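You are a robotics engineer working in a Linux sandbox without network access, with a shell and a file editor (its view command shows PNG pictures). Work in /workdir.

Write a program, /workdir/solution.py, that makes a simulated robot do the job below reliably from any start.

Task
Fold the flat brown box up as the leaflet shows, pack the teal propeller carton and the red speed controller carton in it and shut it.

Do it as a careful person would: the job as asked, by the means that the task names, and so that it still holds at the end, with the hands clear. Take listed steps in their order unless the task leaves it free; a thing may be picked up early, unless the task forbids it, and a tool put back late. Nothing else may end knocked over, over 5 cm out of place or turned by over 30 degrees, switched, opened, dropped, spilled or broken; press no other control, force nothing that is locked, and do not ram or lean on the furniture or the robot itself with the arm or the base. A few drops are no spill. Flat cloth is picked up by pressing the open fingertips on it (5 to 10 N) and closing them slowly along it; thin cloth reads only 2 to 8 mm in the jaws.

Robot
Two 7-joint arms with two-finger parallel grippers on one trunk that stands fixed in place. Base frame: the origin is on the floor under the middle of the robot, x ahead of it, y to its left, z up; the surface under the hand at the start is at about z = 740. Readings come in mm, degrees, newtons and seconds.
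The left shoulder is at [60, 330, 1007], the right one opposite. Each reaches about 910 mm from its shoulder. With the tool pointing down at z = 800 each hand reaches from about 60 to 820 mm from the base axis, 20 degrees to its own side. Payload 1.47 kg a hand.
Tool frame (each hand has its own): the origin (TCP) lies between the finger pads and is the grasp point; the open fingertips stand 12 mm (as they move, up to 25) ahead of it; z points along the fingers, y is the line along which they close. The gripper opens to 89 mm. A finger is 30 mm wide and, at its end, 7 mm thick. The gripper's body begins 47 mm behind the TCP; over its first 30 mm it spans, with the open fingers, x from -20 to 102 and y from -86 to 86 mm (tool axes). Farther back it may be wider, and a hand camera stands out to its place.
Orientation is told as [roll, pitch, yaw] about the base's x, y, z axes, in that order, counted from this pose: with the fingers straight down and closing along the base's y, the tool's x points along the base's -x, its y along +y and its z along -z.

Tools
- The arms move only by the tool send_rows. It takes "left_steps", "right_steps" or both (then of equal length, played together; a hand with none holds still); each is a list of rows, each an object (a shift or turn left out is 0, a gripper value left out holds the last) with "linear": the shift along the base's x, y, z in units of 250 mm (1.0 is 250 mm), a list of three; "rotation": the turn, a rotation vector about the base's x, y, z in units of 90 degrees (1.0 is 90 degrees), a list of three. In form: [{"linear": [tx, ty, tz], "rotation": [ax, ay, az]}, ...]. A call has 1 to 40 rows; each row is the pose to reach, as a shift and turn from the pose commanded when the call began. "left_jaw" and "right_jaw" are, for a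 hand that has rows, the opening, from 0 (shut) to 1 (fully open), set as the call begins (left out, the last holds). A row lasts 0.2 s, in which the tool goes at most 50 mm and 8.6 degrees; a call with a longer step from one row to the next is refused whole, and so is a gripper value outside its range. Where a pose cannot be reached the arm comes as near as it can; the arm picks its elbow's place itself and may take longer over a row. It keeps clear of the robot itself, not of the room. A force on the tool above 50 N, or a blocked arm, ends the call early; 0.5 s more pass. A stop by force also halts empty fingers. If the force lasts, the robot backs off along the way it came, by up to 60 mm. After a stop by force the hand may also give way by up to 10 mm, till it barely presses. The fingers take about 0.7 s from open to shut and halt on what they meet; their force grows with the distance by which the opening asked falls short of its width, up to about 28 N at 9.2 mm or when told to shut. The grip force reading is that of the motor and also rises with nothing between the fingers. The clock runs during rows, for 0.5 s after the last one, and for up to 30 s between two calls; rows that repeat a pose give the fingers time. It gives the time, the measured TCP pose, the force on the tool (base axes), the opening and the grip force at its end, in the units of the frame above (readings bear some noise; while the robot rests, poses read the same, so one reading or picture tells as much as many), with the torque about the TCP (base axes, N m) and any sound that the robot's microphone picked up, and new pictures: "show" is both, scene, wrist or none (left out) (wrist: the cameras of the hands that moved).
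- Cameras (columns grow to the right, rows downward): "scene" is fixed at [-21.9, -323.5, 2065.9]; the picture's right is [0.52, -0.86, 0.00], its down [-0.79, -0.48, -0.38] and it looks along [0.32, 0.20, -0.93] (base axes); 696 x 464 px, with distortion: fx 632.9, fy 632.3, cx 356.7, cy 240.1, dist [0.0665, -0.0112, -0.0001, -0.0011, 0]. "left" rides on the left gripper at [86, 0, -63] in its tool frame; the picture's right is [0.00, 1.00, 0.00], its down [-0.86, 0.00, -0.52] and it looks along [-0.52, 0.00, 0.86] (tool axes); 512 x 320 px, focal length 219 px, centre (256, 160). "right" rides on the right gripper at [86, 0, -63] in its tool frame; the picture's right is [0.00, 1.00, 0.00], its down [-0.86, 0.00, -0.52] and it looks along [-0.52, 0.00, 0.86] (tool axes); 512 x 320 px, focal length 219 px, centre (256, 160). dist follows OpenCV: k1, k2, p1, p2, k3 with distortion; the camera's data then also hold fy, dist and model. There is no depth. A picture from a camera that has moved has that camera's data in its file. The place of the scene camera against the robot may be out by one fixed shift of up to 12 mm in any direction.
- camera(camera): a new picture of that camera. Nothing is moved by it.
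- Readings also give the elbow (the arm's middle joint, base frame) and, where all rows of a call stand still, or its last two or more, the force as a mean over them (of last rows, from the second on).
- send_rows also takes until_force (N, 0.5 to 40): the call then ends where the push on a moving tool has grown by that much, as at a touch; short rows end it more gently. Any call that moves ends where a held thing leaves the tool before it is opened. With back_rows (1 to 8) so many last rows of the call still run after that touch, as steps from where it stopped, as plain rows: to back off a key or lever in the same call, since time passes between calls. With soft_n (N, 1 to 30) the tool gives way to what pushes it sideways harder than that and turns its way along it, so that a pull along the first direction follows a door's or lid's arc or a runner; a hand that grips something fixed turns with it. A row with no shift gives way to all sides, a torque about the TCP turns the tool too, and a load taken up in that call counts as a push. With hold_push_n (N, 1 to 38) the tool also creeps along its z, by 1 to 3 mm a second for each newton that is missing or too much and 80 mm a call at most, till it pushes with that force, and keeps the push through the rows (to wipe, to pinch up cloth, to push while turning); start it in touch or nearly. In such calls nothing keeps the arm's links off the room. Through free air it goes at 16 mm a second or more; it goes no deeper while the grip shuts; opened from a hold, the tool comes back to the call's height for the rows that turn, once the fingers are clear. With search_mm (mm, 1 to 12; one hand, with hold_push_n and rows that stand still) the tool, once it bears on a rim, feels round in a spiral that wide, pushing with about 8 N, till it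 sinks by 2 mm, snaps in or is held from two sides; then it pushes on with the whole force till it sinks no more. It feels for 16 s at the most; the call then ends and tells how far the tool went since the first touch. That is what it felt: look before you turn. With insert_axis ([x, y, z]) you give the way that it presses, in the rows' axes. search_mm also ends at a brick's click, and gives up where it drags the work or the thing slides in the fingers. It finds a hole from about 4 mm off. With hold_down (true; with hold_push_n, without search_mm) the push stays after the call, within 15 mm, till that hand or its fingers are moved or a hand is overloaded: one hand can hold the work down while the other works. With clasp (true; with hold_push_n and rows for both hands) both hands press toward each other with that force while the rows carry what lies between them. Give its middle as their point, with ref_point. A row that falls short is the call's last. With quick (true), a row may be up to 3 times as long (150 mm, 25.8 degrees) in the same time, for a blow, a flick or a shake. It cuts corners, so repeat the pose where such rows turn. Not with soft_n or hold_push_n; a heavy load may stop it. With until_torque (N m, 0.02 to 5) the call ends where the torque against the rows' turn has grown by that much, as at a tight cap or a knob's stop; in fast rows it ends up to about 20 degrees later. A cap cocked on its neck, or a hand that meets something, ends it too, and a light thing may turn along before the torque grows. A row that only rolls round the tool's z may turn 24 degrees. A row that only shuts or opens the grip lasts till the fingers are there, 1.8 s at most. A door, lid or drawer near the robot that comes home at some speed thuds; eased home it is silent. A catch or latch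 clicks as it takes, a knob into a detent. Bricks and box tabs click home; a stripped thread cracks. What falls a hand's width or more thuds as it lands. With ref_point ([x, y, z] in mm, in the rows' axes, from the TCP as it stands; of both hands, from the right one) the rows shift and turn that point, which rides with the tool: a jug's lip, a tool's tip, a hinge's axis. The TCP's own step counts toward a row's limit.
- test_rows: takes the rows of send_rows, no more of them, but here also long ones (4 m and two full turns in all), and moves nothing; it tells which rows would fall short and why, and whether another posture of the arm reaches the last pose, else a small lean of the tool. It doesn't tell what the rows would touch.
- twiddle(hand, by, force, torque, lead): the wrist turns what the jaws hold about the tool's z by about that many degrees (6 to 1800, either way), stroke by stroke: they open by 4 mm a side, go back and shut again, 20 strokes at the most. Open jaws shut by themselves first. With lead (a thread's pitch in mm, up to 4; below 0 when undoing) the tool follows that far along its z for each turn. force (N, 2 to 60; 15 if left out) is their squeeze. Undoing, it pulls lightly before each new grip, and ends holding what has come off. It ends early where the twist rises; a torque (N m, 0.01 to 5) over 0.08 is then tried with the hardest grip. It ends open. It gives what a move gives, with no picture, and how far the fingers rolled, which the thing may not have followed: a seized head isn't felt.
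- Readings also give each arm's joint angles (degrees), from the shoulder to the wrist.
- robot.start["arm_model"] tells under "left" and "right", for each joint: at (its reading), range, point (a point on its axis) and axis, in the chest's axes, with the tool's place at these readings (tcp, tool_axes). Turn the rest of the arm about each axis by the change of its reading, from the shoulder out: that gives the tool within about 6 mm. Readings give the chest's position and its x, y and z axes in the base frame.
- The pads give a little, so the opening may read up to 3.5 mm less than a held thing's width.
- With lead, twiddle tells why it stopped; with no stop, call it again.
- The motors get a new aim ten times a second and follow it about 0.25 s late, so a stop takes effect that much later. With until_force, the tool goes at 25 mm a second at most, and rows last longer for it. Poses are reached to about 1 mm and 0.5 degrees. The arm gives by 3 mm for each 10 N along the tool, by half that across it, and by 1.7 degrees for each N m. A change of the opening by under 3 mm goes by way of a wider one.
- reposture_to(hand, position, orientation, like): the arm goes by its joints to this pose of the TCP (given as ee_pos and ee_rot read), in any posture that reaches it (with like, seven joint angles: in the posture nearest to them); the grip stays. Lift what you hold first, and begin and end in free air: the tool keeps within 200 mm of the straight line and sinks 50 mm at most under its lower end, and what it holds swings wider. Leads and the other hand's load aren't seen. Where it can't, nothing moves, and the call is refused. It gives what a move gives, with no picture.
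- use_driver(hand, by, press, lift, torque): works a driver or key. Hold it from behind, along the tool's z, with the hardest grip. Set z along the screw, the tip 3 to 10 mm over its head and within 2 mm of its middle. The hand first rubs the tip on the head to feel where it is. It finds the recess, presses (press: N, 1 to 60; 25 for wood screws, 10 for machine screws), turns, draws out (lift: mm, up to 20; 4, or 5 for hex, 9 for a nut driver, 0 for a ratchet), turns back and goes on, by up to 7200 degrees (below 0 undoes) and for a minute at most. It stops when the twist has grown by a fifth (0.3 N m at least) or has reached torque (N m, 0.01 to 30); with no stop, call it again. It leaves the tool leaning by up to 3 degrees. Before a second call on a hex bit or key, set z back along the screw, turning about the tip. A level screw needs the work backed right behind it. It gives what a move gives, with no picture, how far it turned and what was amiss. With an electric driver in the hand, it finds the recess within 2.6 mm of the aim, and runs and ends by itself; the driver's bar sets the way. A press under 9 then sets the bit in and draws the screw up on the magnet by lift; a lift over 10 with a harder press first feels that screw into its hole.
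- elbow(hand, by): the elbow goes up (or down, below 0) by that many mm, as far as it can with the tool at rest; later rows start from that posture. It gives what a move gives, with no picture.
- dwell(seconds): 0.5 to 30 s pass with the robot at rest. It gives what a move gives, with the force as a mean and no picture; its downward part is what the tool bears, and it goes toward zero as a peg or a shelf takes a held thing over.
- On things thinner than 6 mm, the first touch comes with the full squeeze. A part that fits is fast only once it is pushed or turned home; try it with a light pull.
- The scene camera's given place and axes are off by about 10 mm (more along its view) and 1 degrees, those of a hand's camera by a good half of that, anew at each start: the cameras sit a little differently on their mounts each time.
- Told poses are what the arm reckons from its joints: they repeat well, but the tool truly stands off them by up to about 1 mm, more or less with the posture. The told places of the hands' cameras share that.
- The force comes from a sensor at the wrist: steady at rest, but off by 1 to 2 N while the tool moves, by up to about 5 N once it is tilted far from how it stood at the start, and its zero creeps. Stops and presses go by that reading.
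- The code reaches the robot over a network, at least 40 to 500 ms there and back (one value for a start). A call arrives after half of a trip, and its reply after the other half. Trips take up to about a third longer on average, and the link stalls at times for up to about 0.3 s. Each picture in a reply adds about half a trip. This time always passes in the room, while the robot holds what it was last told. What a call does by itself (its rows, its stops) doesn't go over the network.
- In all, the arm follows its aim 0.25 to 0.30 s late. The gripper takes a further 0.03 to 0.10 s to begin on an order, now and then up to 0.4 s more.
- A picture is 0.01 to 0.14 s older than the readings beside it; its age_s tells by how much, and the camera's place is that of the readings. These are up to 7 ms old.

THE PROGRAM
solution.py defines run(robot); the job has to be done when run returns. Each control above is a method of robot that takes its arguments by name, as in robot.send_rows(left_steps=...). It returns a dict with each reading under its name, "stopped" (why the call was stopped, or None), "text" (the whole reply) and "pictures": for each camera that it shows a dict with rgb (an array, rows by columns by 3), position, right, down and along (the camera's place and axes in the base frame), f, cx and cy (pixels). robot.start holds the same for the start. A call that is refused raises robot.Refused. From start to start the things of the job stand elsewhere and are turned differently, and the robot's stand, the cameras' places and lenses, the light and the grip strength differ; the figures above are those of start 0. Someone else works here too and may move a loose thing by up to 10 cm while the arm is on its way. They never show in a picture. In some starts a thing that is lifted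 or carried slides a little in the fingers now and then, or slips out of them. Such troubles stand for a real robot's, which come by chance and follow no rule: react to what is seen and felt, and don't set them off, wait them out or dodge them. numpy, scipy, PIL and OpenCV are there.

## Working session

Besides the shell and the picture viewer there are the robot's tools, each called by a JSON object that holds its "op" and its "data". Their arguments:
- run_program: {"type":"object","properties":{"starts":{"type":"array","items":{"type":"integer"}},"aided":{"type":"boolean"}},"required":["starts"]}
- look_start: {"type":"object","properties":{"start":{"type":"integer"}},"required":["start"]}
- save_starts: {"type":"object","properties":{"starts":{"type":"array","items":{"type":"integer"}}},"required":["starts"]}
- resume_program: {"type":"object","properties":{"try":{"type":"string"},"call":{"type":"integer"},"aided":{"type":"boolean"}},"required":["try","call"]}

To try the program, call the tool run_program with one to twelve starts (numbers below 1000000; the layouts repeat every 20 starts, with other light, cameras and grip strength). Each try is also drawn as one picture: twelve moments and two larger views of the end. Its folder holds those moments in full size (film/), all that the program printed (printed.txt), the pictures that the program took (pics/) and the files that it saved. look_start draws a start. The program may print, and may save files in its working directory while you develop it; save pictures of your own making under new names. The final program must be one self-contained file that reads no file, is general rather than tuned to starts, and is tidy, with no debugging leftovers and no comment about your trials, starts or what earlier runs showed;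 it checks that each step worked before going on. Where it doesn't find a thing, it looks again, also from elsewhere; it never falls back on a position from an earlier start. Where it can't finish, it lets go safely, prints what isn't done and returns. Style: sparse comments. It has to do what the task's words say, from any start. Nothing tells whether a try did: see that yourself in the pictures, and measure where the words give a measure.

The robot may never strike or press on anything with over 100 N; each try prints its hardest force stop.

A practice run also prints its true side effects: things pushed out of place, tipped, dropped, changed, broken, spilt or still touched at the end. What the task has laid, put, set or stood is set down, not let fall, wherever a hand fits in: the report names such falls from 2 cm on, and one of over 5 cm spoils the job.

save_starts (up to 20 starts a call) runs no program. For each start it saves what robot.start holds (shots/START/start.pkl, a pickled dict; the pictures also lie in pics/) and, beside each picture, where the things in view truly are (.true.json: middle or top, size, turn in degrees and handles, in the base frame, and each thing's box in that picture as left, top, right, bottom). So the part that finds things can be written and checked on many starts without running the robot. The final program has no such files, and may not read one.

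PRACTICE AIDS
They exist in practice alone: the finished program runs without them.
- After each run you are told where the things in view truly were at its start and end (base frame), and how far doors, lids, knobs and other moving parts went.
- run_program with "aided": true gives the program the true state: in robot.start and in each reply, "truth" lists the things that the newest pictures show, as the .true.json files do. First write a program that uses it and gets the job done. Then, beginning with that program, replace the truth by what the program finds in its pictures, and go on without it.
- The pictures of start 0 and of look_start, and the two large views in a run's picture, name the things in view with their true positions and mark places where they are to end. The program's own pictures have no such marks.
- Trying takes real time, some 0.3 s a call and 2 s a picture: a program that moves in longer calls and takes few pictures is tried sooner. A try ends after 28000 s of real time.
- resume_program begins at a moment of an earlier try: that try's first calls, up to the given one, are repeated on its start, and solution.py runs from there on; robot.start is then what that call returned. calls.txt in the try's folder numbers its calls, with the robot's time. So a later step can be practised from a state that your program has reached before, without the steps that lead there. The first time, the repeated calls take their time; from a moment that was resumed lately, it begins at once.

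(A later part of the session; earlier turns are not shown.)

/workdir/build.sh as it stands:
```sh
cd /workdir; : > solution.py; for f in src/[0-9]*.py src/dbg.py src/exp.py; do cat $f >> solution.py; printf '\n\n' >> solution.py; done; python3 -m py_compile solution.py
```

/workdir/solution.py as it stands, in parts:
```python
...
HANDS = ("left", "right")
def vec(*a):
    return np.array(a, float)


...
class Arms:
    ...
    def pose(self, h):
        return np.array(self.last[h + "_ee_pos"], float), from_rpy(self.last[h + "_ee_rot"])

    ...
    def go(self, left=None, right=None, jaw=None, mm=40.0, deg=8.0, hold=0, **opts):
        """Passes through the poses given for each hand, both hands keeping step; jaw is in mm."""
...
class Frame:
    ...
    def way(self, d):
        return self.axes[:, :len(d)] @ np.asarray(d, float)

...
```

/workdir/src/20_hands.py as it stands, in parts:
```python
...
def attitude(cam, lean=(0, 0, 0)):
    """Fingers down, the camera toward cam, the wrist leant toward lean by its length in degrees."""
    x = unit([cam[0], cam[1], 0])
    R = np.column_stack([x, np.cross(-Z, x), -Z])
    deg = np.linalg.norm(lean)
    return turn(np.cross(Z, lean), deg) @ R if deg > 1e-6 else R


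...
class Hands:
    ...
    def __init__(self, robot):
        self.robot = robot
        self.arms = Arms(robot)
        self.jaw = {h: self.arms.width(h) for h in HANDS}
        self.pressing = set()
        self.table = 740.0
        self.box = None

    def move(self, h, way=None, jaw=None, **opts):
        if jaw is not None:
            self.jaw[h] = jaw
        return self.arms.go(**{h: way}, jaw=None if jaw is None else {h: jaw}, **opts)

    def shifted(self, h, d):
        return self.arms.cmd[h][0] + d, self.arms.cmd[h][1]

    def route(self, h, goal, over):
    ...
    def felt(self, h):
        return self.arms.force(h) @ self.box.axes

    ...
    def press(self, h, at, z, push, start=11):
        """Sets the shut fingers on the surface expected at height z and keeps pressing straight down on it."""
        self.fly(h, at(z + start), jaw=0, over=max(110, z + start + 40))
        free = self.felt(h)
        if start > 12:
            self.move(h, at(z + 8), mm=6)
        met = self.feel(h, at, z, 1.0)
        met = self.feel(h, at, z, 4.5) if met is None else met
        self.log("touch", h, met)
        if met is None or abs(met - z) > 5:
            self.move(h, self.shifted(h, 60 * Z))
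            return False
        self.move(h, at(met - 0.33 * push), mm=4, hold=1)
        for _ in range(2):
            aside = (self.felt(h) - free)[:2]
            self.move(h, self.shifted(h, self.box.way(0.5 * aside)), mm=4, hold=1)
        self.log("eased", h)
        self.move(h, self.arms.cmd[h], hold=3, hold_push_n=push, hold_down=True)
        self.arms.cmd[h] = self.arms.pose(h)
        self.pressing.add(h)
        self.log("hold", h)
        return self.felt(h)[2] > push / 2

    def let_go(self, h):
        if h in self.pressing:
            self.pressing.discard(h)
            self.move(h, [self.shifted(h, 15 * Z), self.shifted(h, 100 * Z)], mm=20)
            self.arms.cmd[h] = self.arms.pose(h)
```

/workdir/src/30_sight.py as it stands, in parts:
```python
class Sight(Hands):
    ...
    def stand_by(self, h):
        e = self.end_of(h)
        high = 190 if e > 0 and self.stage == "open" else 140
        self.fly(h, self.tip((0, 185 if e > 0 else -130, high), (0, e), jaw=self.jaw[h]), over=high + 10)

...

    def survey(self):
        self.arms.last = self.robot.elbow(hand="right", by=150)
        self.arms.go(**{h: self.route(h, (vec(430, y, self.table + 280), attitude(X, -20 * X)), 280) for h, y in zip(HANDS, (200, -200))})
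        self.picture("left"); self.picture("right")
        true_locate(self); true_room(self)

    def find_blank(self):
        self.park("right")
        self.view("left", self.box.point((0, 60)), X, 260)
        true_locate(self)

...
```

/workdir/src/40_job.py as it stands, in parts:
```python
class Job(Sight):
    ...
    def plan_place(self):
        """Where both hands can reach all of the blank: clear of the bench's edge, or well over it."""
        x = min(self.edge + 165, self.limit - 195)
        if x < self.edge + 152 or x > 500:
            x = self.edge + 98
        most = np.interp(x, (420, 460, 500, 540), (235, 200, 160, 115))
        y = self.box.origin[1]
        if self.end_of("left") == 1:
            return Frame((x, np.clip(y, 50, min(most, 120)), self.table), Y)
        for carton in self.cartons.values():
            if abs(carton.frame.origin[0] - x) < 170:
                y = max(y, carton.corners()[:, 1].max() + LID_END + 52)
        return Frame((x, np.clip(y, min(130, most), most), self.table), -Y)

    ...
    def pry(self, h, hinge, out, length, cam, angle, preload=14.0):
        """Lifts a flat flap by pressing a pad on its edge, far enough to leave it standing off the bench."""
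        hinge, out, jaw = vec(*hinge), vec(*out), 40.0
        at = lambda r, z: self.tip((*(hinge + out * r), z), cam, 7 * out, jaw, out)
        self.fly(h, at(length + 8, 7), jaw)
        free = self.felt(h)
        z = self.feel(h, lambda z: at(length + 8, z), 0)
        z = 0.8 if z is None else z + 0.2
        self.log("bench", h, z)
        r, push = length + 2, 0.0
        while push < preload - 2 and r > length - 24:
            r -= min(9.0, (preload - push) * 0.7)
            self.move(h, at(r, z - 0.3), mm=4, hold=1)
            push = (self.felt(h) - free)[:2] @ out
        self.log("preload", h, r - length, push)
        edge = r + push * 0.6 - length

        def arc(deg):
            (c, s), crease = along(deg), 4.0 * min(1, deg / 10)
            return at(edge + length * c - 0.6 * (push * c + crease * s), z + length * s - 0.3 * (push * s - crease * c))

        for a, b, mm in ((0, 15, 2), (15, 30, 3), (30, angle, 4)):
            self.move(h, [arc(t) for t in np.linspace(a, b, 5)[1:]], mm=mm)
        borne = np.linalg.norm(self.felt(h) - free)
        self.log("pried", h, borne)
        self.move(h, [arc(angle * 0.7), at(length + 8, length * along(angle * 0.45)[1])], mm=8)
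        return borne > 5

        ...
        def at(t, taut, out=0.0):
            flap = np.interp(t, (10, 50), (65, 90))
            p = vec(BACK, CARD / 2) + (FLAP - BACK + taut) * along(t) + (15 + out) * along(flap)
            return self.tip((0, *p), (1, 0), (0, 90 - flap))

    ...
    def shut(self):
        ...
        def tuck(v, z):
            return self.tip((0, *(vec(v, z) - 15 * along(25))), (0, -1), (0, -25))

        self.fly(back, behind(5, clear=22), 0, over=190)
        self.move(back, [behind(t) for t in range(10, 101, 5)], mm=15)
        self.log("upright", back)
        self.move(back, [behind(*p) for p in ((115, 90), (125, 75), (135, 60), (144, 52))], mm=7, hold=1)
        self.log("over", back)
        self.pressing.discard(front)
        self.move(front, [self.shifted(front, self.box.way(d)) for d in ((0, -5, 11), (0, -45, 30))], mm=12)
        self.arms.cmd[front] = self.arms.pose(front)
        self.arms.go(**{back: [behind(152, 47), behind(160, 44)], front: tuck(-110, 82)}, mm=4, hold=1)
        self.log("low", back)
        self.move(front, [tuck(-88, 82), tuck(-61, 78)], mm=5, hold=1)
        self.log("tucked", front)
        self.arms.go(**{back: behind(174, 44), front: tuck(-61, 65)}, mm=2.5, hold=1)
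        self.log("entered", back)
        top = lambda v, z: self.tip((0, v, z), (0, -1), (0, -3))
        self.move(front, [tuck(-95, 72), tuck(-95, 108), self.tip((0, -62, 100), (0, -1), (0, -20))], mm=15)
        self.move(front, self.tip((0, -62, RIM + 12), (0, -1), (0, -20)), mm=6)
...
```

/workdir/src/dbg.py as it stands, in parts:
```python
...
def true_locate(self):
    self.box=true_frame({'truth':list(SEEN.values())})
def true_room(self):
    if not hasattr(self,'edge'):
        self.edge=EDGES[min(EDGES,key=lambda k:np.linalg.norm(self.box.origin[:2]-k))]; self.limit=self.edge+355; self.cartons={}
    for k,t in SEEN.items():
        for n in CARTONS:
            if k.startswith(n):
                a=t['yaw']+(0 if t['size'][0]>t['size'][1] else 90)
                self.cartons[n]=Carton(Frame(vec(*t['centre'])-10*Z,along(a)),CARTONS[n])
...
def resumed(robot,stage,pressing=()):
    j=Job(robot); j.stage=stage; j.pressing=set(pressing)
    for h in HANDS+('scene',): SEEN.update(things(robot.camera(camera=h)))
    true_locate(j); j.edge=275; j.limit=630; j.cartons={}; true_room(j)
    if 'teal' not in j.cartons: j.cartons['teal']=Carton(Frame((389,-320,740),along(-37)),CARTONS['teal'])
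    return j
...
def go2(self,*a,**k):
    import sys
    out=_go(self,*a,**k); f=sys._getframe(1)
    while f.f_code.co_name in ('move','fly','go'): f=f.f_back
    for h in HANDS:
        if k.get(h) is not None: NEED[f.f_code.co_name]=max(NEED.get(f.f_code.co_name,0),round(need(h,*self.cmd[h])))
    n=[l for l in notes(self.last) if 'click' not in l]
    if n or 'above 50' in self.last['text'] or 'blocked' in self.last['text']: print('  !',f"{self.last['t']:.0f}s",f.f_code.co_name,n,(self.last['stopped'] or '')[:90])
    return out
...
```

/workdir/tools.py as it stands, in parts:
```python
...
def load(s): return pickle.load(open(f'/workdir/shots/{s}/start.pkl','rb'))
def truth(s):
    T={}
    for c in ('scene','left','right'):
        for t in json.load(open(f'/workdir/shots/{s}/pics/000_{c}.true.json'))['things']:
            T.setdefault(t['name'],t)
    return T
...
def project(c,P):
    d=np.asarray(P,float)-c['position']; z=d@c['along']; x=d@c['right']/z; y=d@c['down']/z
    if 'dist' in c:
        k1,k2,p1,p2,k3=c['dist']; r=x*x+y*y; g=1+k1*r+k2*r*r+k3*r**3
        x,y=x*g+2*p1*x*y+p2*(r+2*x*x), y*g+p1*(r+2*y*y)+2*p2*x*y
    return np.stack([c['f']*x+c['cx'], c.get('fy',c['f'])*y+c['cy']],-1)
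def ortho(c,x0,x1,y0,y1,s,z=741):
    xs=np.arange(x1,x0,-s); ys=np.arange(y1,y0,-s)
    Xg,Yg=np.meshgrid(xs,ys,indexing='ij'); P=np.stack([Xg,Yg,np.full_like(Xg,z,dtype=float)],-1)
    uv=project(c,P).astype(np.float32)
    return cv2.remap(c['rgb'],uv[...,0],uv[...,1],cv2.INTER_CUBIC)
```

View /workdir/tmp/a.png

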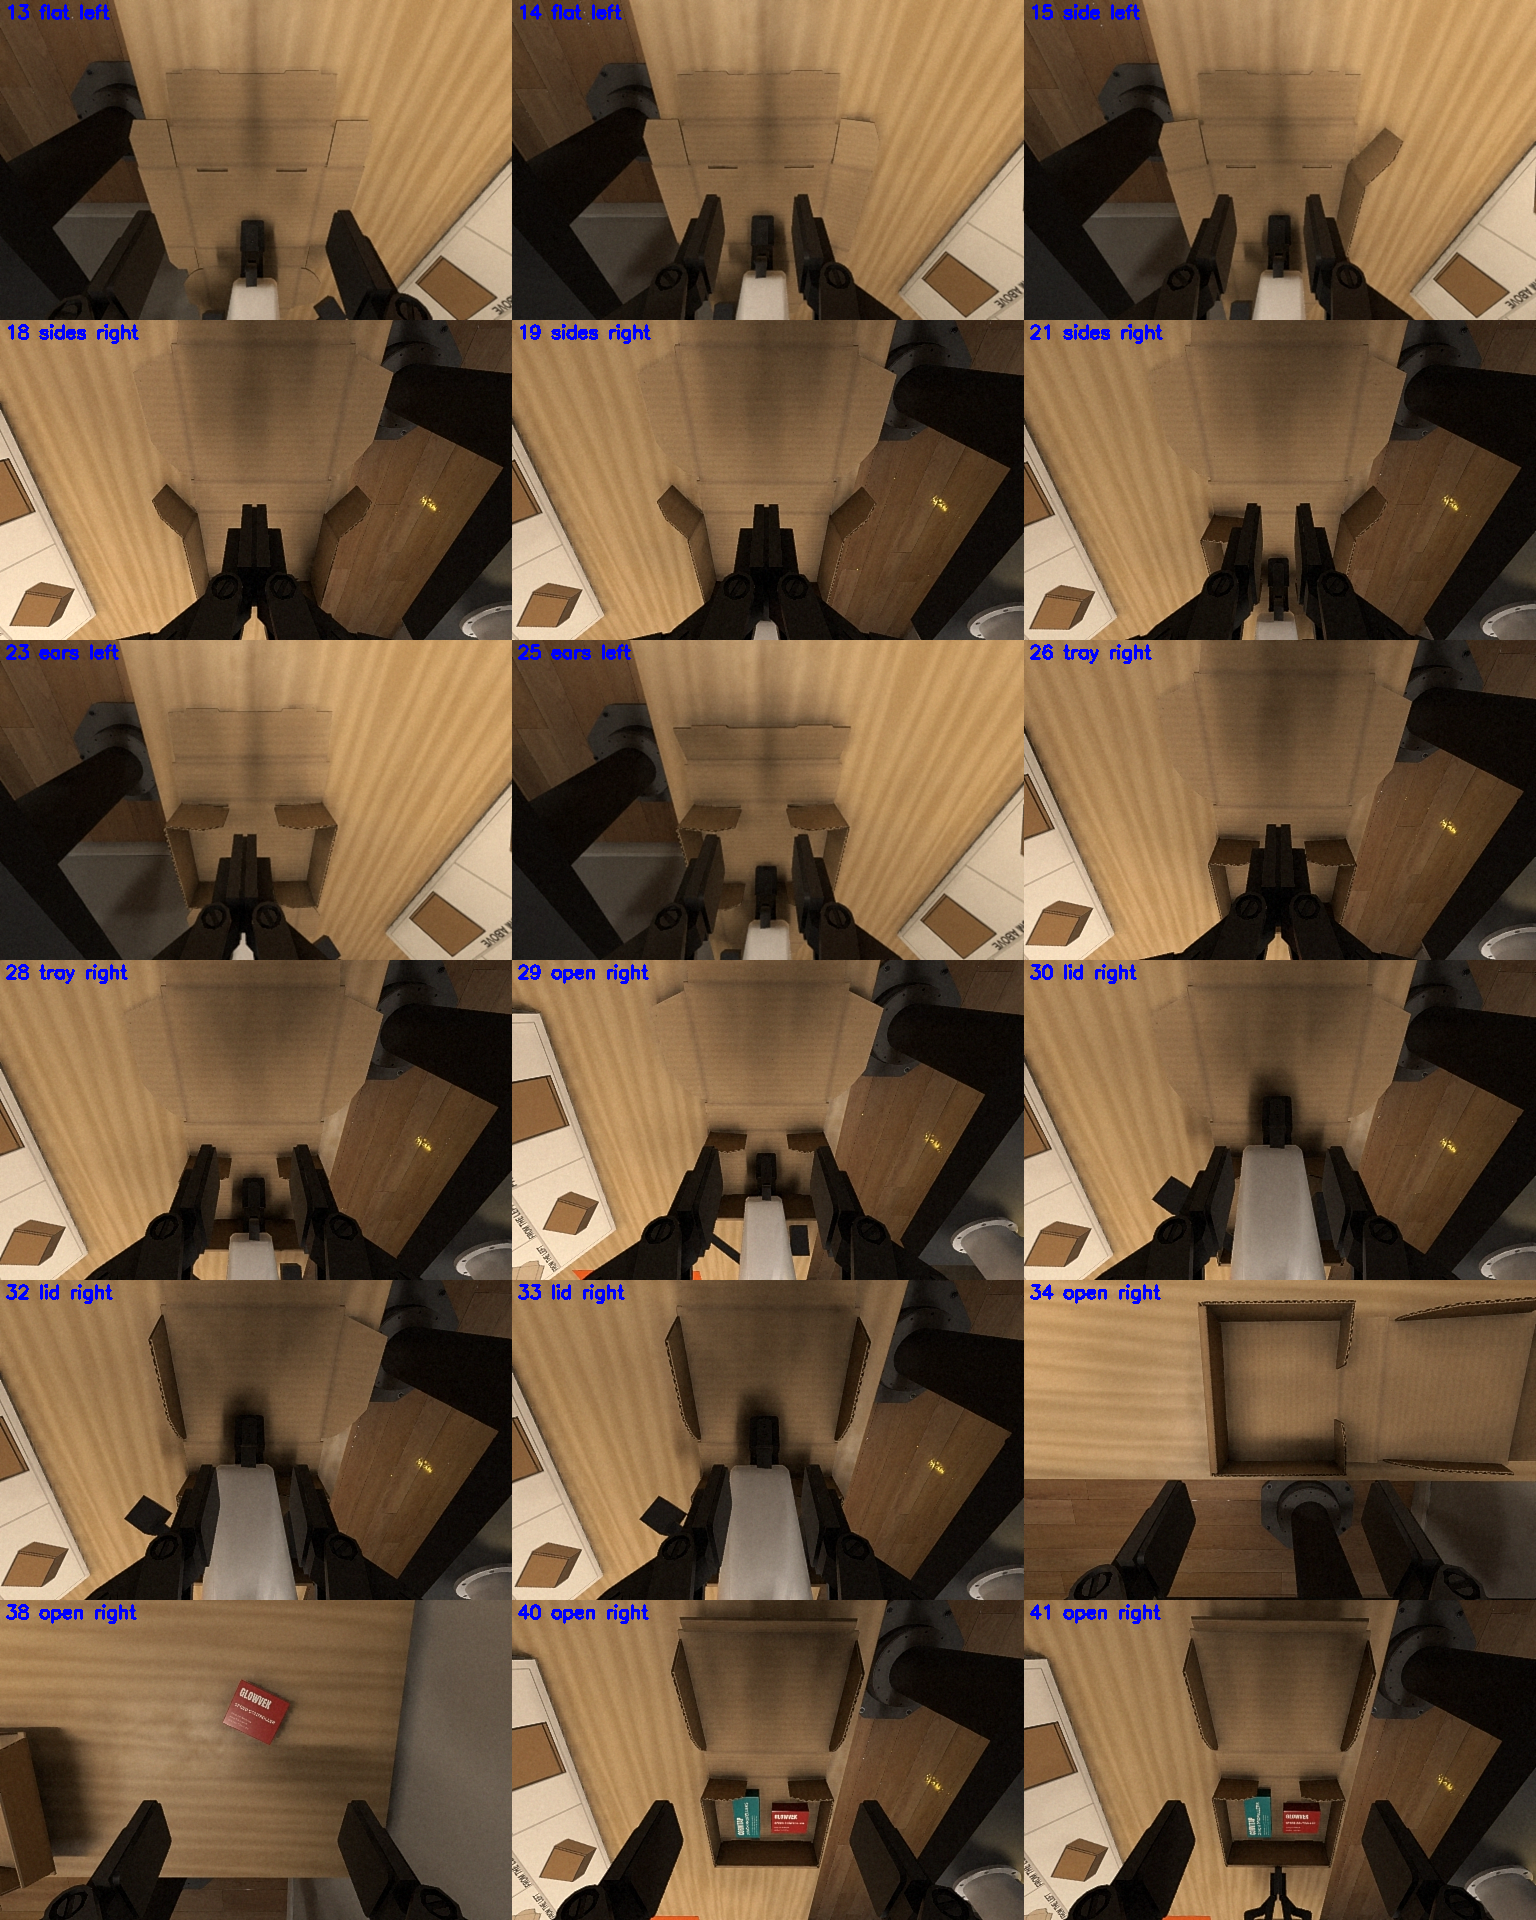

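```bash
cd /workdir; cat > tmp/edge.py <<'E'
import sys; sys.path.insert(0,'/workdir')
from tools import *
import glob
for d in sorted(glob.glob('runs/04[56]_*')):
    S=pickle.load(open(d+'/shots.pkl','rb'))
    out=[]
    for k,ys in ((0,((250,450),(50,250),(-150,50))),(1,((-100,100),(-300,-100),(-450,-300)))):
        c=S[k]['pic']
        for y0,y1 in ys:
            o=ortho(c,130,600,y0,y1,1,740)[::-1].astype(float)
            p=np.median(o[...,0],axis=1); xs=np.arange(600,130,-1)[::-1]
            st=np.array([p[i:i+5].mean()-p[i-5:i].mean() if 5<=i<len(p)-5 else 0 for i in range(len(p))])
            out.append(f"{xs[st.argmax()]}({st.max():.0f})")
    print(d,out)
E
python3 tmp/edge.py; python3 -c "
from tools import *
for s in range(20):
    T=truth(s); print(s,[(k[:12],[round(x) for x in t['centre'][:2]],t.get('yaw'),t['size']) for k,t in T.items() if 'brown' not in k and 'carton' not in k])
" | cut -c1-400
```

```text
runs/045_start0 ['210(61)', '211(78)', '218(67)', '224(53)', '223(81)', '268(62)']
runs/045_start4 ['206(76)', '268(106)', '268(96)', '274(105)', '276(66)', '276(60)']
runs/045_start5 ['422(70)', '422(81)', '422(76)', '428(41)', '427(71)', '427(32)']
runs/045_start7 ['216(63)', '216(54)', '327(53)', '330(79)', '330(95)', '298(36)']
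runs/046_start0 ['210(65)', '211(76)', '218(70)', '224(61)', '222(82)', '268(64)']
runs/046_start4 ['206(76)', '268(106)', '268(96)', '274(105)', '276(66)', '276(60)']
runs/046_start5 ['422(70)', '422(81)', '422(76)', '428(41)', '427(71)', '427(32)']
runs/046_start7 ['216(63)', '216(54)', '327(53)', '330(79)', '330(95)', '298(36)']
0 []
1 []
2 [('box leaflet', [734, 176], -108.0, [420.0, 193.0, 265.0])]
3 []
4 []
5 []
6 []
7 []
8 []
9 []
10 []
11 []
12 []
13 []
14 [('box leaflet', [686, 23], -93.0, [420.0, 193.0, 265.0])]
15 []
16 []
17 []
18 []
19 []
```

```bash
cd /workdir; python3 - <<'E'
import re
p='src/20_hands.py'; s=open(p).read()
s=s.replace("self.pressing = set()","self.pressing = {}")
a=s.index("        self.move(h, at(met - 0.33 * push)"); b=s.index("    def let_go")
s=s[:a]+'''        self.pressing[h] = at(met + 3)
        self.move(h, at(met - 0.35 * push), mm=4, hold=1)
        for _ in range(6):
            error = self.felt(h) - free - push * Z
            if np.abs(error).max() < 2.5:
                break
            self.move(h, self.shifted(h, self.box.way(np.clip(0.45 * error, -5, 5))), mm=4, hold=1)
        self.log("hold", h, _)
        return (self.felt(h) - free)[2] > push / 2

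'''+'''    def let_go(self, h, away=100 * Z):
        if h in self.pressing:
            p, R = self.pressing.pop(h)
            self.move(h, [(p, R), (p + away, R)], mm=16)
'''
open(p,'w').write(s)

p='src/40_job.py'; s=open(p).read()
s=s.replace('''        z = 0.8 if z is None else z + 0.2
        self.log("bench", h, z)
''','''        if z is None:
            self.move(h, at(length + 8, 1.5))
        z = 0.8 if z is None else z + 0.2
        self.log("bench", h, z)
''')
s=s.replace('''        self.pressing.discard(front)
        self.move(front, [self.shifted(front, self.box.way(d)) for d in ((0, -5, 11), (0, -45, 30))], mm=12)
        self.arms.cmd[front] = self.arms.pose(front)
''','''        self.let_go(front, self.box.way((0, -45, 26)))
''')
s=s.replace("np.clip(y, 50, min(most, 120))","np.clip(y, 50, min(most, 95))")
open(p,'w').write(s)

p='src/30_sight.py'; s=open(p).read()
s=s.replace("jaw=self.jaw[h]), over=high + 10)","jaw=89), 89, over=high + 10)")
a=s.index("    def survey"); b=s.index("    def find_blank")
s=s[:a]+'''    def overview(self, x, lean):
        self.arms.go(**{h: self.route(h, (vec(x, y, self.table + 280), attitude(X, -lean * X)), 280)
                        for h, y in zip(HANDS, (200, -200))})
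        return [self.picture(h) for h in HANDS]

    def survey(self):
        self.arms.last = self.robot.elbow(hand="right", by=150)
        self.edge = bench_edge(self.overview(430, 20), self.table)
        self.overview(self.edge + 190, 31)
        self.limit = self.edge + 355; self.cartons = {}
        true_locate(self); true_room(self)
        print("edge", self.edge)

'''+s[b:]
open(p,'w').write(s)

open('src/10_eyes.py','w').write('''def project(pic, points):
    d = np.asarray(points, np.float32) - np.float32(pic["position"])
    seen = d @ np.float32([pic["right"], pic["down"], pic["along"]]).T
    depth = np.maximum(seen[..., 2:], 1e-3)
    return (seen[..., :2] / depth * pic["f"] + (pic["cx"], pic["cy"])).astype(np.float32)


def sample(pic, image, points):
    """The image's values where the picture shows these points; NaN outside of it."""
    return cv2.remap(image, project(pic, points), None, cv2.INTER_LINEAR, borderValue=(np.nan,) * 4)


def mesh(xs, ys, z):
    return np.stack(np.broadcast_arrays(xs[:, None], ys[None, :], z), -1)


def bench_edge(pics, table):
    """The x at which the bench's warm, bright wood begins."""
    xs, cuts = np.arange(130.0, 620), []
    for pic, ys in zip(pics, (np.arange(0.0, 450, 3), np.arange(-350.0, 0, 3))):
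        rgb = np.float32(pic["rgb"])
        cuts.append(np.nan_to_num(sample(pic, 2 * rgb[..., 0] - rgb[..., 2], mesh(xs, ys, table))))
    profile = np.median(np.hstack(cuts), axis=1)
    rise = [profile[i + 5:i + 70].min() - profile[i - 5] for i in range(5, len(xs) - 70)]
    i = int(np.argmax(rise)) + 5
    near = np.arange(max(i - 8, 2), i + 9)
    return xs[near[np.argmax(profile[near + 2] - profile[near - 2])]]
''')
p='src/dbg.py'; s=open(p).read()
s=s.replace("j.pressing=set(pressing)","j.pressing={h:(j.arms.pose(h)[0]+5*Z,j.arms.pose(h)[1]) for h in pressing}")
s=s.replace("if n or 'above 50' in self.last['text'] or 'blocked' in self.last['text']:","if n or (self.last['stopped'] and 'until_force' not in k) or 'above 50' in self.last['text']:")
open(p,'w').write(s)
E
sh build.sh; python3 -c "
from solution import *
import glob
for d in sorted(glob.glob('runs/046_*')):
    S=pickle.load(open(d+'/shots.pkl','rb')); print(d,bench_edge([S[0]['pic'],S[1]['pic']],740))
"; grep -n "cartons" src/30_sight.py | head
```

```text
runs/046_start0 210.0
runs/046_start4 274.0
runs/046_start5 421.0
runs/046_start7 328.0
37:        self.limit = self.edge + 355; self.cartons = {}
55:        near = self.cartons[name].frame.origin if near is None else near
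58:        return self.cartons[name]
65:        return np.abs(self.box.local(self.cartons[name].frame.origin)[:2]).max() < 60
```

{"op": "run_program", "data": {"starts": [27,23,29,34], "aided": true}}

```text
start 27: the program ran to its end; ended at 364 s after 176 calls; force stops 0; side effects: spares box is still touched; picture: runs/047_start27/film.png
truly, at the start (base frame, mm): flat brown box middle [454.0, 142.0, 741.0], turned -152.0 degrees; teal propeller carton middle [604.0, -225.0, 750.0], turned -118.0 degrees; flat brown box inside top [455.0, 141.0, 743.0], turned -152.0 degrees; red speed controller carton middle [378.0, -196.0, 750.0], turned 174.0 degrees; flat brown box front wall middle [407.0, 231.0, 741.0], turned to -0.0 degrees (shut 90.0, open 0.0); flat brown box right side middle [356.0, 90.0, 741.0], turned to 0.0 degrees (shut 90.0, open 0.0); flat brown box back wall middle [502.0, 53.0, 741.0], turned to -0.0 degrees (shut 90.0, open 0.0); flat brown box lid flap middle [591.0, -112.0, 741.0], turned to 0.0 degrees (shut 90.0, open 0.0); flat brown box left side middle [552.0, 195.0, 741.0], turned to 0.0 degrees (shut 90.0, open 0.0); flat brown box wall top middle [393.0, 256.0, 741.0], turned to -0.0 degrees (shut 90.0, open 0.0); flat brown box right front ear middle [308.0, 180.0, 741.0], turned to -0.0 degrees (shut 90.0, open 0.0); flat brown box right back ear middle [404.0, 1.0, 741.0], turned to 0.0 degrees (shut 90.0, open 0.0); flat brown box inner wall middle [380.0, 280.0, 741.0], turned to 0.0 degrees (shut 90.0, open 0.0); flat brown box left front ear middle [504.0, 285.0, 741.0], turned to -0.0 degrees (shut 90.0, open 0.0); flat brown box left back ear middle [600.0, 106.0, 741.0], turned to 0.0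 degrees (shut 90.0, open 0.0); flat brown box right lid wing middle [460.0, -82.0, 741.0], turned to 0.0 degrees (shut 90.0, open 0.0)
truly, at the end (base frame, mm): flat brown box middle [487.0, 140.0, 741.0], turned 178.0 degrees; teal propeller carton middle [604.0, -225.0, 750.0], turned -118.0 degrees; flat brown box inside top [487.0, 138.0, 743.0], turned 178.0 degrees; red speed controller carton middle [378.0, -196.0, 750.0], turned 174.0 degrees; flat brown box left front ear middle [548.0, 209.0, 768.0], turned to 93.7 degrees (shut 90.0, open 0.0); flat brown box front wall middle [490.0, 241.0, 742.0], turned to 0.0 degrees (shut 90.0, open 0.0); flat brown box left side middle [576.0, 137.0, 766.0], turned to 86.1 degrees (shut 90.0, open 0.0); flat brown box right side middle [376.0, 143.0, 742.0], turned to 0.9 degrees (shut 90.0, open 0.0); flat brown box wall top middle [491.0, 269.0, 742.0], turned to 0.1 degrees (shut 90.0, open 0.0); flat brown box back wall middle [484.0, 39.0, 741.0], turned to 0.0 degrees (shut 90.0, open 0.0); flat brown box right front ear middle [379.0, 246.0, 742.0], turned to 0.1 degrees (shut 90.0, open 0.0); flat brown box inner wall middle [492.0, 296.0, 742.0], turned to -0.0 degrees (shut 90.0, open 0.0); flat brown box left back ear middle [589.0, 41.0, 765.0], turned to -35.2 degrees (shut 90.0, open 0.0); flat brown box right back ear middle [374.0, 42.0, 742.0], turned to 0.1 degrees (shut 90.0, open 0.0); flat brown box lid middle [482.0, -57.0, 741.0], turned to -0.0 degrees (shut 90.0, open 0.0); flat brown box right lid wing middle [381.0, -57.0, 742.0], turned to 0.1 degrees (shut 90.0, open 0.0)
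truly, parts that move: flat brown box front wall turns from 90 (shut) to 0 (open) degrees: -0 at the start, -0 to 0.2 on the way, 0 at the end; flat brown box right side turns from 90 (shut) to 0 (open) degrees: 0 at the start, 0 to 11 on the way, 0.9 at the end; flat brown box back wall turns from 90 (shut) to 0 (open) degrees: -0 at the start, -0 to 0.2 on the way, 0 at the end; flat brown box lid flap turns from 90 (shut) to 0 (open) degrees: 0 at the start, -0.1 to 0 on the way, -0.1 at the end; flat brown box left side turns from 90 (shut) to 0 (open) degrees: 0 at the start, 0 to 160 on the way, 86.1 at the end; flat brown box wall top turns from 90 (shut) to 0 (open) degrees: -0 at the start, -0 to 0.1 on the way, 0.1 at the end; flat brown box right front ear turns from 90 (shut) to 0 (open) degrees: -0 at the start, -0 to 0.2 on the way, 0.1 at the end; flat brown box right back ear turns from 90 (shut) to 0 (open) degrees: 0 at the start, 0 to 0.1 on the way, 0.1 at the end

start 23: the program ran to its end; ended at 730 s after 377 calls; force stops 0; side effects: none; picture: runs/047_start23/film.png
truly, at the start (base frame, mm): flat brown box middle [540.0, 258.0, 741.0], turned 156.0 degrees; teal propeller carton middle [591.0, -155.0, 750.0], turned 140.0 degrees; flat brown box inside top [540.0, 256.0, 743.0], turned 156.0 degrees; red speed controller carton middle [476.0, -171.0, 750.0], turned 8.0 degrees; flat brown box lid flap middle [423.0, -6.0, 741.0], turned to 0.0 degrees (shut 90.0, open 0.0); flat brown box right back ear middle [398.0, 211.0, 741.0], turned to 0.0 degrees (shut 90.0, open 0.0); flat brown box back wall middle [499.0, 165.0, 741.0], turned to -0.0 degrees (shut 90.0, open 0.0); flat brown box right side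 middle [439.0, 303.0, 741.0], turned to 0.0 degrees (shut 90.0, open 0.0); flat brown box right lid wing middle [367.0, 116.0, 741.0], turned to 0.0 degrees (shut 90.0, open 0.0); flat brown box lid middle [460.0, 77.0, 741.0], turned to 0.0 degrees (shut 90.0, open 0.0); flat brown box left lid wing middle [551.0, 34.0, 741.0], turned to 0.0 degrees (shut 90.0, open 0.0); flat brown box right front ear middle [481.0, 396.0, 741.0], turned to -0.0 degrees (shut 90.0, open 0.0); flat brown box left back ear middle [601.0, 120.0, 741.0], turned to 0.0 degrees (shut 90.0, open 0.0); flat brown box front wall middle [582.0, 350.0, 741.0], turned to -0.0 degrees (shut 90.0, open 0.0); flat brown box left side middle [642.0, 212.0, 741.0], turned to 0.0 degrees (shut 90.0, open 0.0); flat brown box wall top middle [593.0, 376.0, 741.0], turned to -0.0 degrees (shut 90.0, open 0.0)
truly, at the end (base frame, mm): flat brown box middle [477.0, 181.0, 741.0], turned -179.0 degrees; flat brown box wall top middle [476.0, 254.0, 791.0], turned to 79.1 degrees (shut 90.0, open 0.0); flat brown box lid flap middle [477.0, 246.0, 772.0], turned to 87.7 degrees (shut 90.0, open 0.0); flat brown box front wall middle [476.0, 258.0, 766.0], turned to 89.5 degrees (shut 90.0, open 0.0); flat brown box inner wall middle [476.0, 250.0, 768.0], turned to 99.9 degrees (shut 90.0, open 0.0); flat brown box back wall middle [478.0, 103.0, 766.0], turned to 87.5 degrees (shut 90.0, open 0.0); flat brown box lid middle [477.0, 174.0, 791.0], turned to 91.9 degrees (shut 90.0, open 0.0); flat brown box right lid wing middle [397.0, 176.0, 773.0], turned to 93.9 degrees (shut 90.0, open 0.0); flat brown box right side middle [390.0, 180.0, 766.0], turned to 89.1 degrees (shut 90.0, open 0.0);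 flat brown box left side middle [564.0, 182.0, 766.0], turned to 89.1 degrees (shut 90.0, open 0.0); box leaflet middle [880.0, 187.0, 873.0], turned -102.0 degrees
truly, parts that move: flat brown box lid flap turns from 90 (shut) to 0 (open) degrees: 0 at the start, -0.9 to 133.9 on the way, 87.7 at the end; flat brown box right back ear turns from 90 (shut) to 0 (open) degrees: 0 at the start, -76.6 to 172.1 on the way, 90.7 at the end; flat brown box back wall turns from 90 (shut) to 0 (open) degrees: -0 at the start, -0 to 90.6 on the way, 87.5 at the end; flat brown box right side turns from 90 (shut) to 0 (open) degrees: 0 at the start, -0.1 to 160.6 on the way, 89.1 at the end; flat brown box right lid wing turns from 90 (shut) to 0 (open) degrees: 0 at the start, -0.1 to 171.1 on the way, 93.9 at the end; flat brown box lid turns from 90 (shut) to 0 (open) degrees: 0 at the start, -0.7 to 91.9 on the way, 91.9 at the end; flat brown box left lid wing turns from 90 (shut) to 0 (open) degrees: 0 at the start, 0 to 171.7 on the way, 94.2 at the end; flat brown box right front ear turns from 90 (shut) to 0 (open) degrees: -0 at the start, -76.7 to 172.1 on the way, 89.6 at the end

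start 29: the program ran to its end; ended at 631 s after 348 calls; force stops 0; side effects: none; picture: runs/047_start29/film.png
truly, at the start (base frame, mm): flat brown box middle [470.0, 155.0, 741.0], turned -150.0 degrees; teal propeller carton middle [441.0, -232.0, 750.0], turned -133.0 degrees; flat brown box inside top [471.0, 154.0, 743.0], turned -150.0 degrees; red speed controller carton middle [688.0, -273.0, 750.0], turned 168.0 degrees; flat brown box right side middle [373.0, 100.0, 741.0], turned to 0.0 degrees (shut 90.0, open 0.0); flat brown box back wall middle [520.0, 67.0, 741.0], turned to -0.0 degrees (shut 90.0, open 0.0); flat brown box front wall middle [419.0, 243.0, 741.0], turned to -0.0 degrees (shut 90.0, open 0.0); flat brown box right back ear middle [424.0, 13.0, 741.0], turned to 0.0 degrees (shut 90.0, open 0.0); flat brown box right front ear middle [322.0, 189.0, 741.0], turned to -0.0 degrees (shut 90.0, open 0.0); flat brown box wall top middle [405.0, 267.0, 741.0], turned to -0.0 degrees (shut 90.0, open 0.0); flat brown box left side middle [566.0, 211.0, 741.0], turned to 0.0 degrees (shut 90.0, open 0.0); flat brown box right lid wing middle [482.0, -69.0, 741.0], turned to 0.0 degrees (shut 90.0, open 0.0); flat brown box inner wall middle [392.0, 291.0, 741.0], turned to 0.0 degrees (shut 90.0, open 0.0); flat brown box left back ear middle [616.0, 123.0, 741.0], turned to 0.0 degrees (shut 90.0, open 0.0); flat brown box left front ear middle [515.0, 299.0, 741.0], turned to -0.0 degrees (shut 90.0, open 0.0); flat brown box lid middle [568.0, -16.0, 741.0], turned to 0.0 degrees (shut 90.0, open 0.0)
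truly, at the end (base frame, mm): flat brown box wall top middle [482.0, 251.0, 791.0], turned to 77.7 degrees (shut 90.0, open 0.0); flat brown box lid flap middle [482.0, 242.0, 772.0], turned to 87.8 degrees (shut 90.0, open 0.0); flat brown box front wall middle [482.0, 254.0, 766.0], turned to 89.6 degrees (shut 90.0, open 0.0); flat brown box inner wall middle [482.0, 247.0, 768.0], turned to 101.2 degrees (shut 90.0, open 0.0); flat brown box back wall middle [483.0, 99.0, 766.0], turned to 87.5 degrees (shut 90.0, open 0.0); flat brown box lid middle [482.0, 170.0, 791.0], turned to 91.8 degrees (shut 90.0, open 0.0); flat brown box right lid wing middle [401.0, 173.0, 773.0], turned to 92.5 degrees (shut 90.0, open 0.0); flat brown box right side middle [395.0, 177.0, 766.0], turned to 89.1 degrees (shut 90.0, open 0.0); flat brown box left side middle [569.0, 177.0, 766.0], turned to 89.1 degrees (shut 90.0, open 0.0); box leaflet middle [815.0, 53.0, 873.0], turned -92.0 degrees; landing pad middle [766.0, 620.0, 741.0], its own corners [[608.0, 787.0, 741.0], [605.0, 460.0, 741.0], [935.0, 462.0, 741.0], [825.0, 643.0, 741.0]], 88% lying open
truly, parts that move: flat brown box right side turns from 90 (shut) to 0 (open) degrees: 0 at the start, 0 to 160.5 on the way, 89.1 at the end; flat brown box back wall turns from 90 (shut) to 0 (open) degrees: -0 at the start, -0 to 90.6 on the way, 87.5 at the end; flat brown box front wall turns from 90 (shut) to 0 (open) degrees: -0 at the start, -0.1 to 91.9 on the way, 89.6 at the end; flat brown box right back ear turns from 90 (shut) to 0 (open) degrees: 0 at the start, -76.4 to 172.1 on the way, 91 at the end; flat brown box right front ear turns from 90 (shut) to 0 (open) degrees: -0 at the start, -76.4 to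 172.1 on the way, 89.6 at the end; flat brown box wall top turns from 90 (shut) to 0 (open) degrees: -0 at the start, -0 to 80.5 on the way, 77.7 at the end; flat brown box left side turns from 90 (shut) to 0 (open) degrees: 0 at the start, 0 to 160.1 on the way, 89.1 at the end; flat brown box right lid wing turns from 90 (shut) to 0 (open) degrees: 0 at the start, 0 to 171.1 on the way, 92.5 at the end

start 34: the program ran to its end; ended at 52 s after 34 calls; force stops 0; side effects: none; picture: runs/047_start34/film.png
truly, at the start (base frame, mm): flat brown box middle [394.0, 178.0, 741.0], turned 24.0 degrees; teal propeller carton middle [321.0, -86.0, 750.0], turned -62.0 degrees; flat brown box inside top [393.0, 180.0, 743.0], turned 24.0 degrees; red speed controller carton middle [534.0, -105.0, 750.0], turned -101.0 degrees; box leaflet middle [686.0, 23.0, 873.0], turned -93.0 degrees; flat brown box inner wall middle [459.0, 35.0, 741.0], turned to -0.0 degrees (shut 90.0, open 0.0); flat brown box back wall middle [352.0, 270.0, 741.0], turned to -0.0 degrees (shut 90.0, open 0.0); flat brown box right side middle [495.0, 224.0, 741.0], turned to -0.0 degrees (shut 90.0, open 0.0); flat brown box wall top middle [447.0, 60.0, 741.0], turned to -0.0 degrees (shut 90.0, open 0.0); flat brown box right back ear middle [454.0, 315.0, 741.0], turned to 0.0 degrees (shut 90.0, open 0.0); flat brown box front wall middle [436.0, 86.0, 741.0], turned to -0.0 degrees (shut 90.0, open 0.0); flat brown box left side middle [293.0, 132.0, 741.0], turned to 0.0 degrees (shut 90.0, open 0.0); flat brown box right front ear middle [537.0, 130.0, 741.0], turned to -0.0 degrees (shut 90.0, open 0.0); flat brown box left back ear middle [251.0,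 224.0, 741.0], turned to 0.0 degrees (shut 90.0, open 0.0); flat brown box left front ear middle [335.0, 39.0, 741.0], turned to -0.0 degrees (shut 90.0, open 0.0); flat brown box lid middle [313.0, 358.0, 741.0], turned to -0.0 degrees (shut 90.0, open 0.0)
truly, at the end (base frame, mm): flat brown box middle [394.0, 178.0, 741.0], turned 24.0 degrees; teal propeller carton middle [314.0, -199.0, 750.0], turned -61.0 degrees; flat brown box inside top [393.0, 180.0, 743.0], turned 24.0 degrees; red speed controller carton middle [479.0, -185.0, 750.0], turned -101.0 degrees; flat brown box right side middle [495.0, 224.0, 741.0], turned to -0.0 degrees (shut 90.0, open 0.0); flat brown box back wall middle [352.0, 270.0, 741.0], turned to -0.0 degrees (shut 90.0, open 0.0); flat brown box left front ear middle [335.0, 39.0, 741.0], turned to -0.0 degrees (shut 90.0, open 0.0); flat brown box front wall middle [436.0, 86.0, 741.0], turned to -0.0 degrees (shut 90.0, open 0.0); flat brown box right back ear middle [454.0, 315.0, 741.0], turned to 0.0 degrees (shut 90.0, open 0.0); flat brown box left side middle [293.0, 132.0, 741.0], turned to 0.0 degrees (shut 90.0, open 0.0); flat brown box right front ear middle [537.0, 130.0, 741.0], turned to -0.0 degrees (shut 90.0, open 0.0); flat brown box wall top middle [447.0, 60.0, 741.0], turned to -0.0 degrees (shut 90.0, open 0.0); flat brown box left back ear middle [251.0, 224.0, 741.0], turned to 0.0 degrees (shut 90.0, open 0.0); flat brown box inner wall middle [459.0, 35.0, 741.0], turned to -0.0 degrees (shut 90.0, open 0.0); flat brown box lid middle [313.0, 358.0, 741.0], turned to -0.0 degrees (shut 90.0, open 0.0); flat brown box right lid wing middle [403.0, 402.0, 741.0], turned to 0.0 degrees (shut 90.0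, open 0.0)
truly, parts that move: flat brown box inner wall turns from 90 (shut) to 0 (open) degrees: -0 at the start, -0 to -0 on the way, -0 at the end; flat brown box back wall turns from 90 (shut) to 0 (open) degrees: -0 at the start, -0 to -0 on the way, -0 at the end; flat brown box right side turns from 90 (shut) to 0 (open) degrees: -0 at the start, -0 to -0 on the way, -0 at the end; flat brown box wall top turns from 90 (shut) to 0 (open) degrees: -0 at the start, -0 to -0 on the way, -0 at the end; flat brown box right back ear turns from 90 (shut) to 0 (open) degrees: 0 at the start, 0 to 0 on the way, 0 at the end; flat brown box front wall turns from 90 (shut) to 0 (open) degrees: -0 at the start, -0 to -0 on the way, -0 at the end; flat brown box left side turns from 90 (shut) to 0 (open) degrees: 0 at the start, 0 to 0 on the way, 0 at the end; flat brown box right front ear turns from 90 (shut) to 0 (open) degrees: -0 at the start, -0 to -0 on the way, -0 at the end
```

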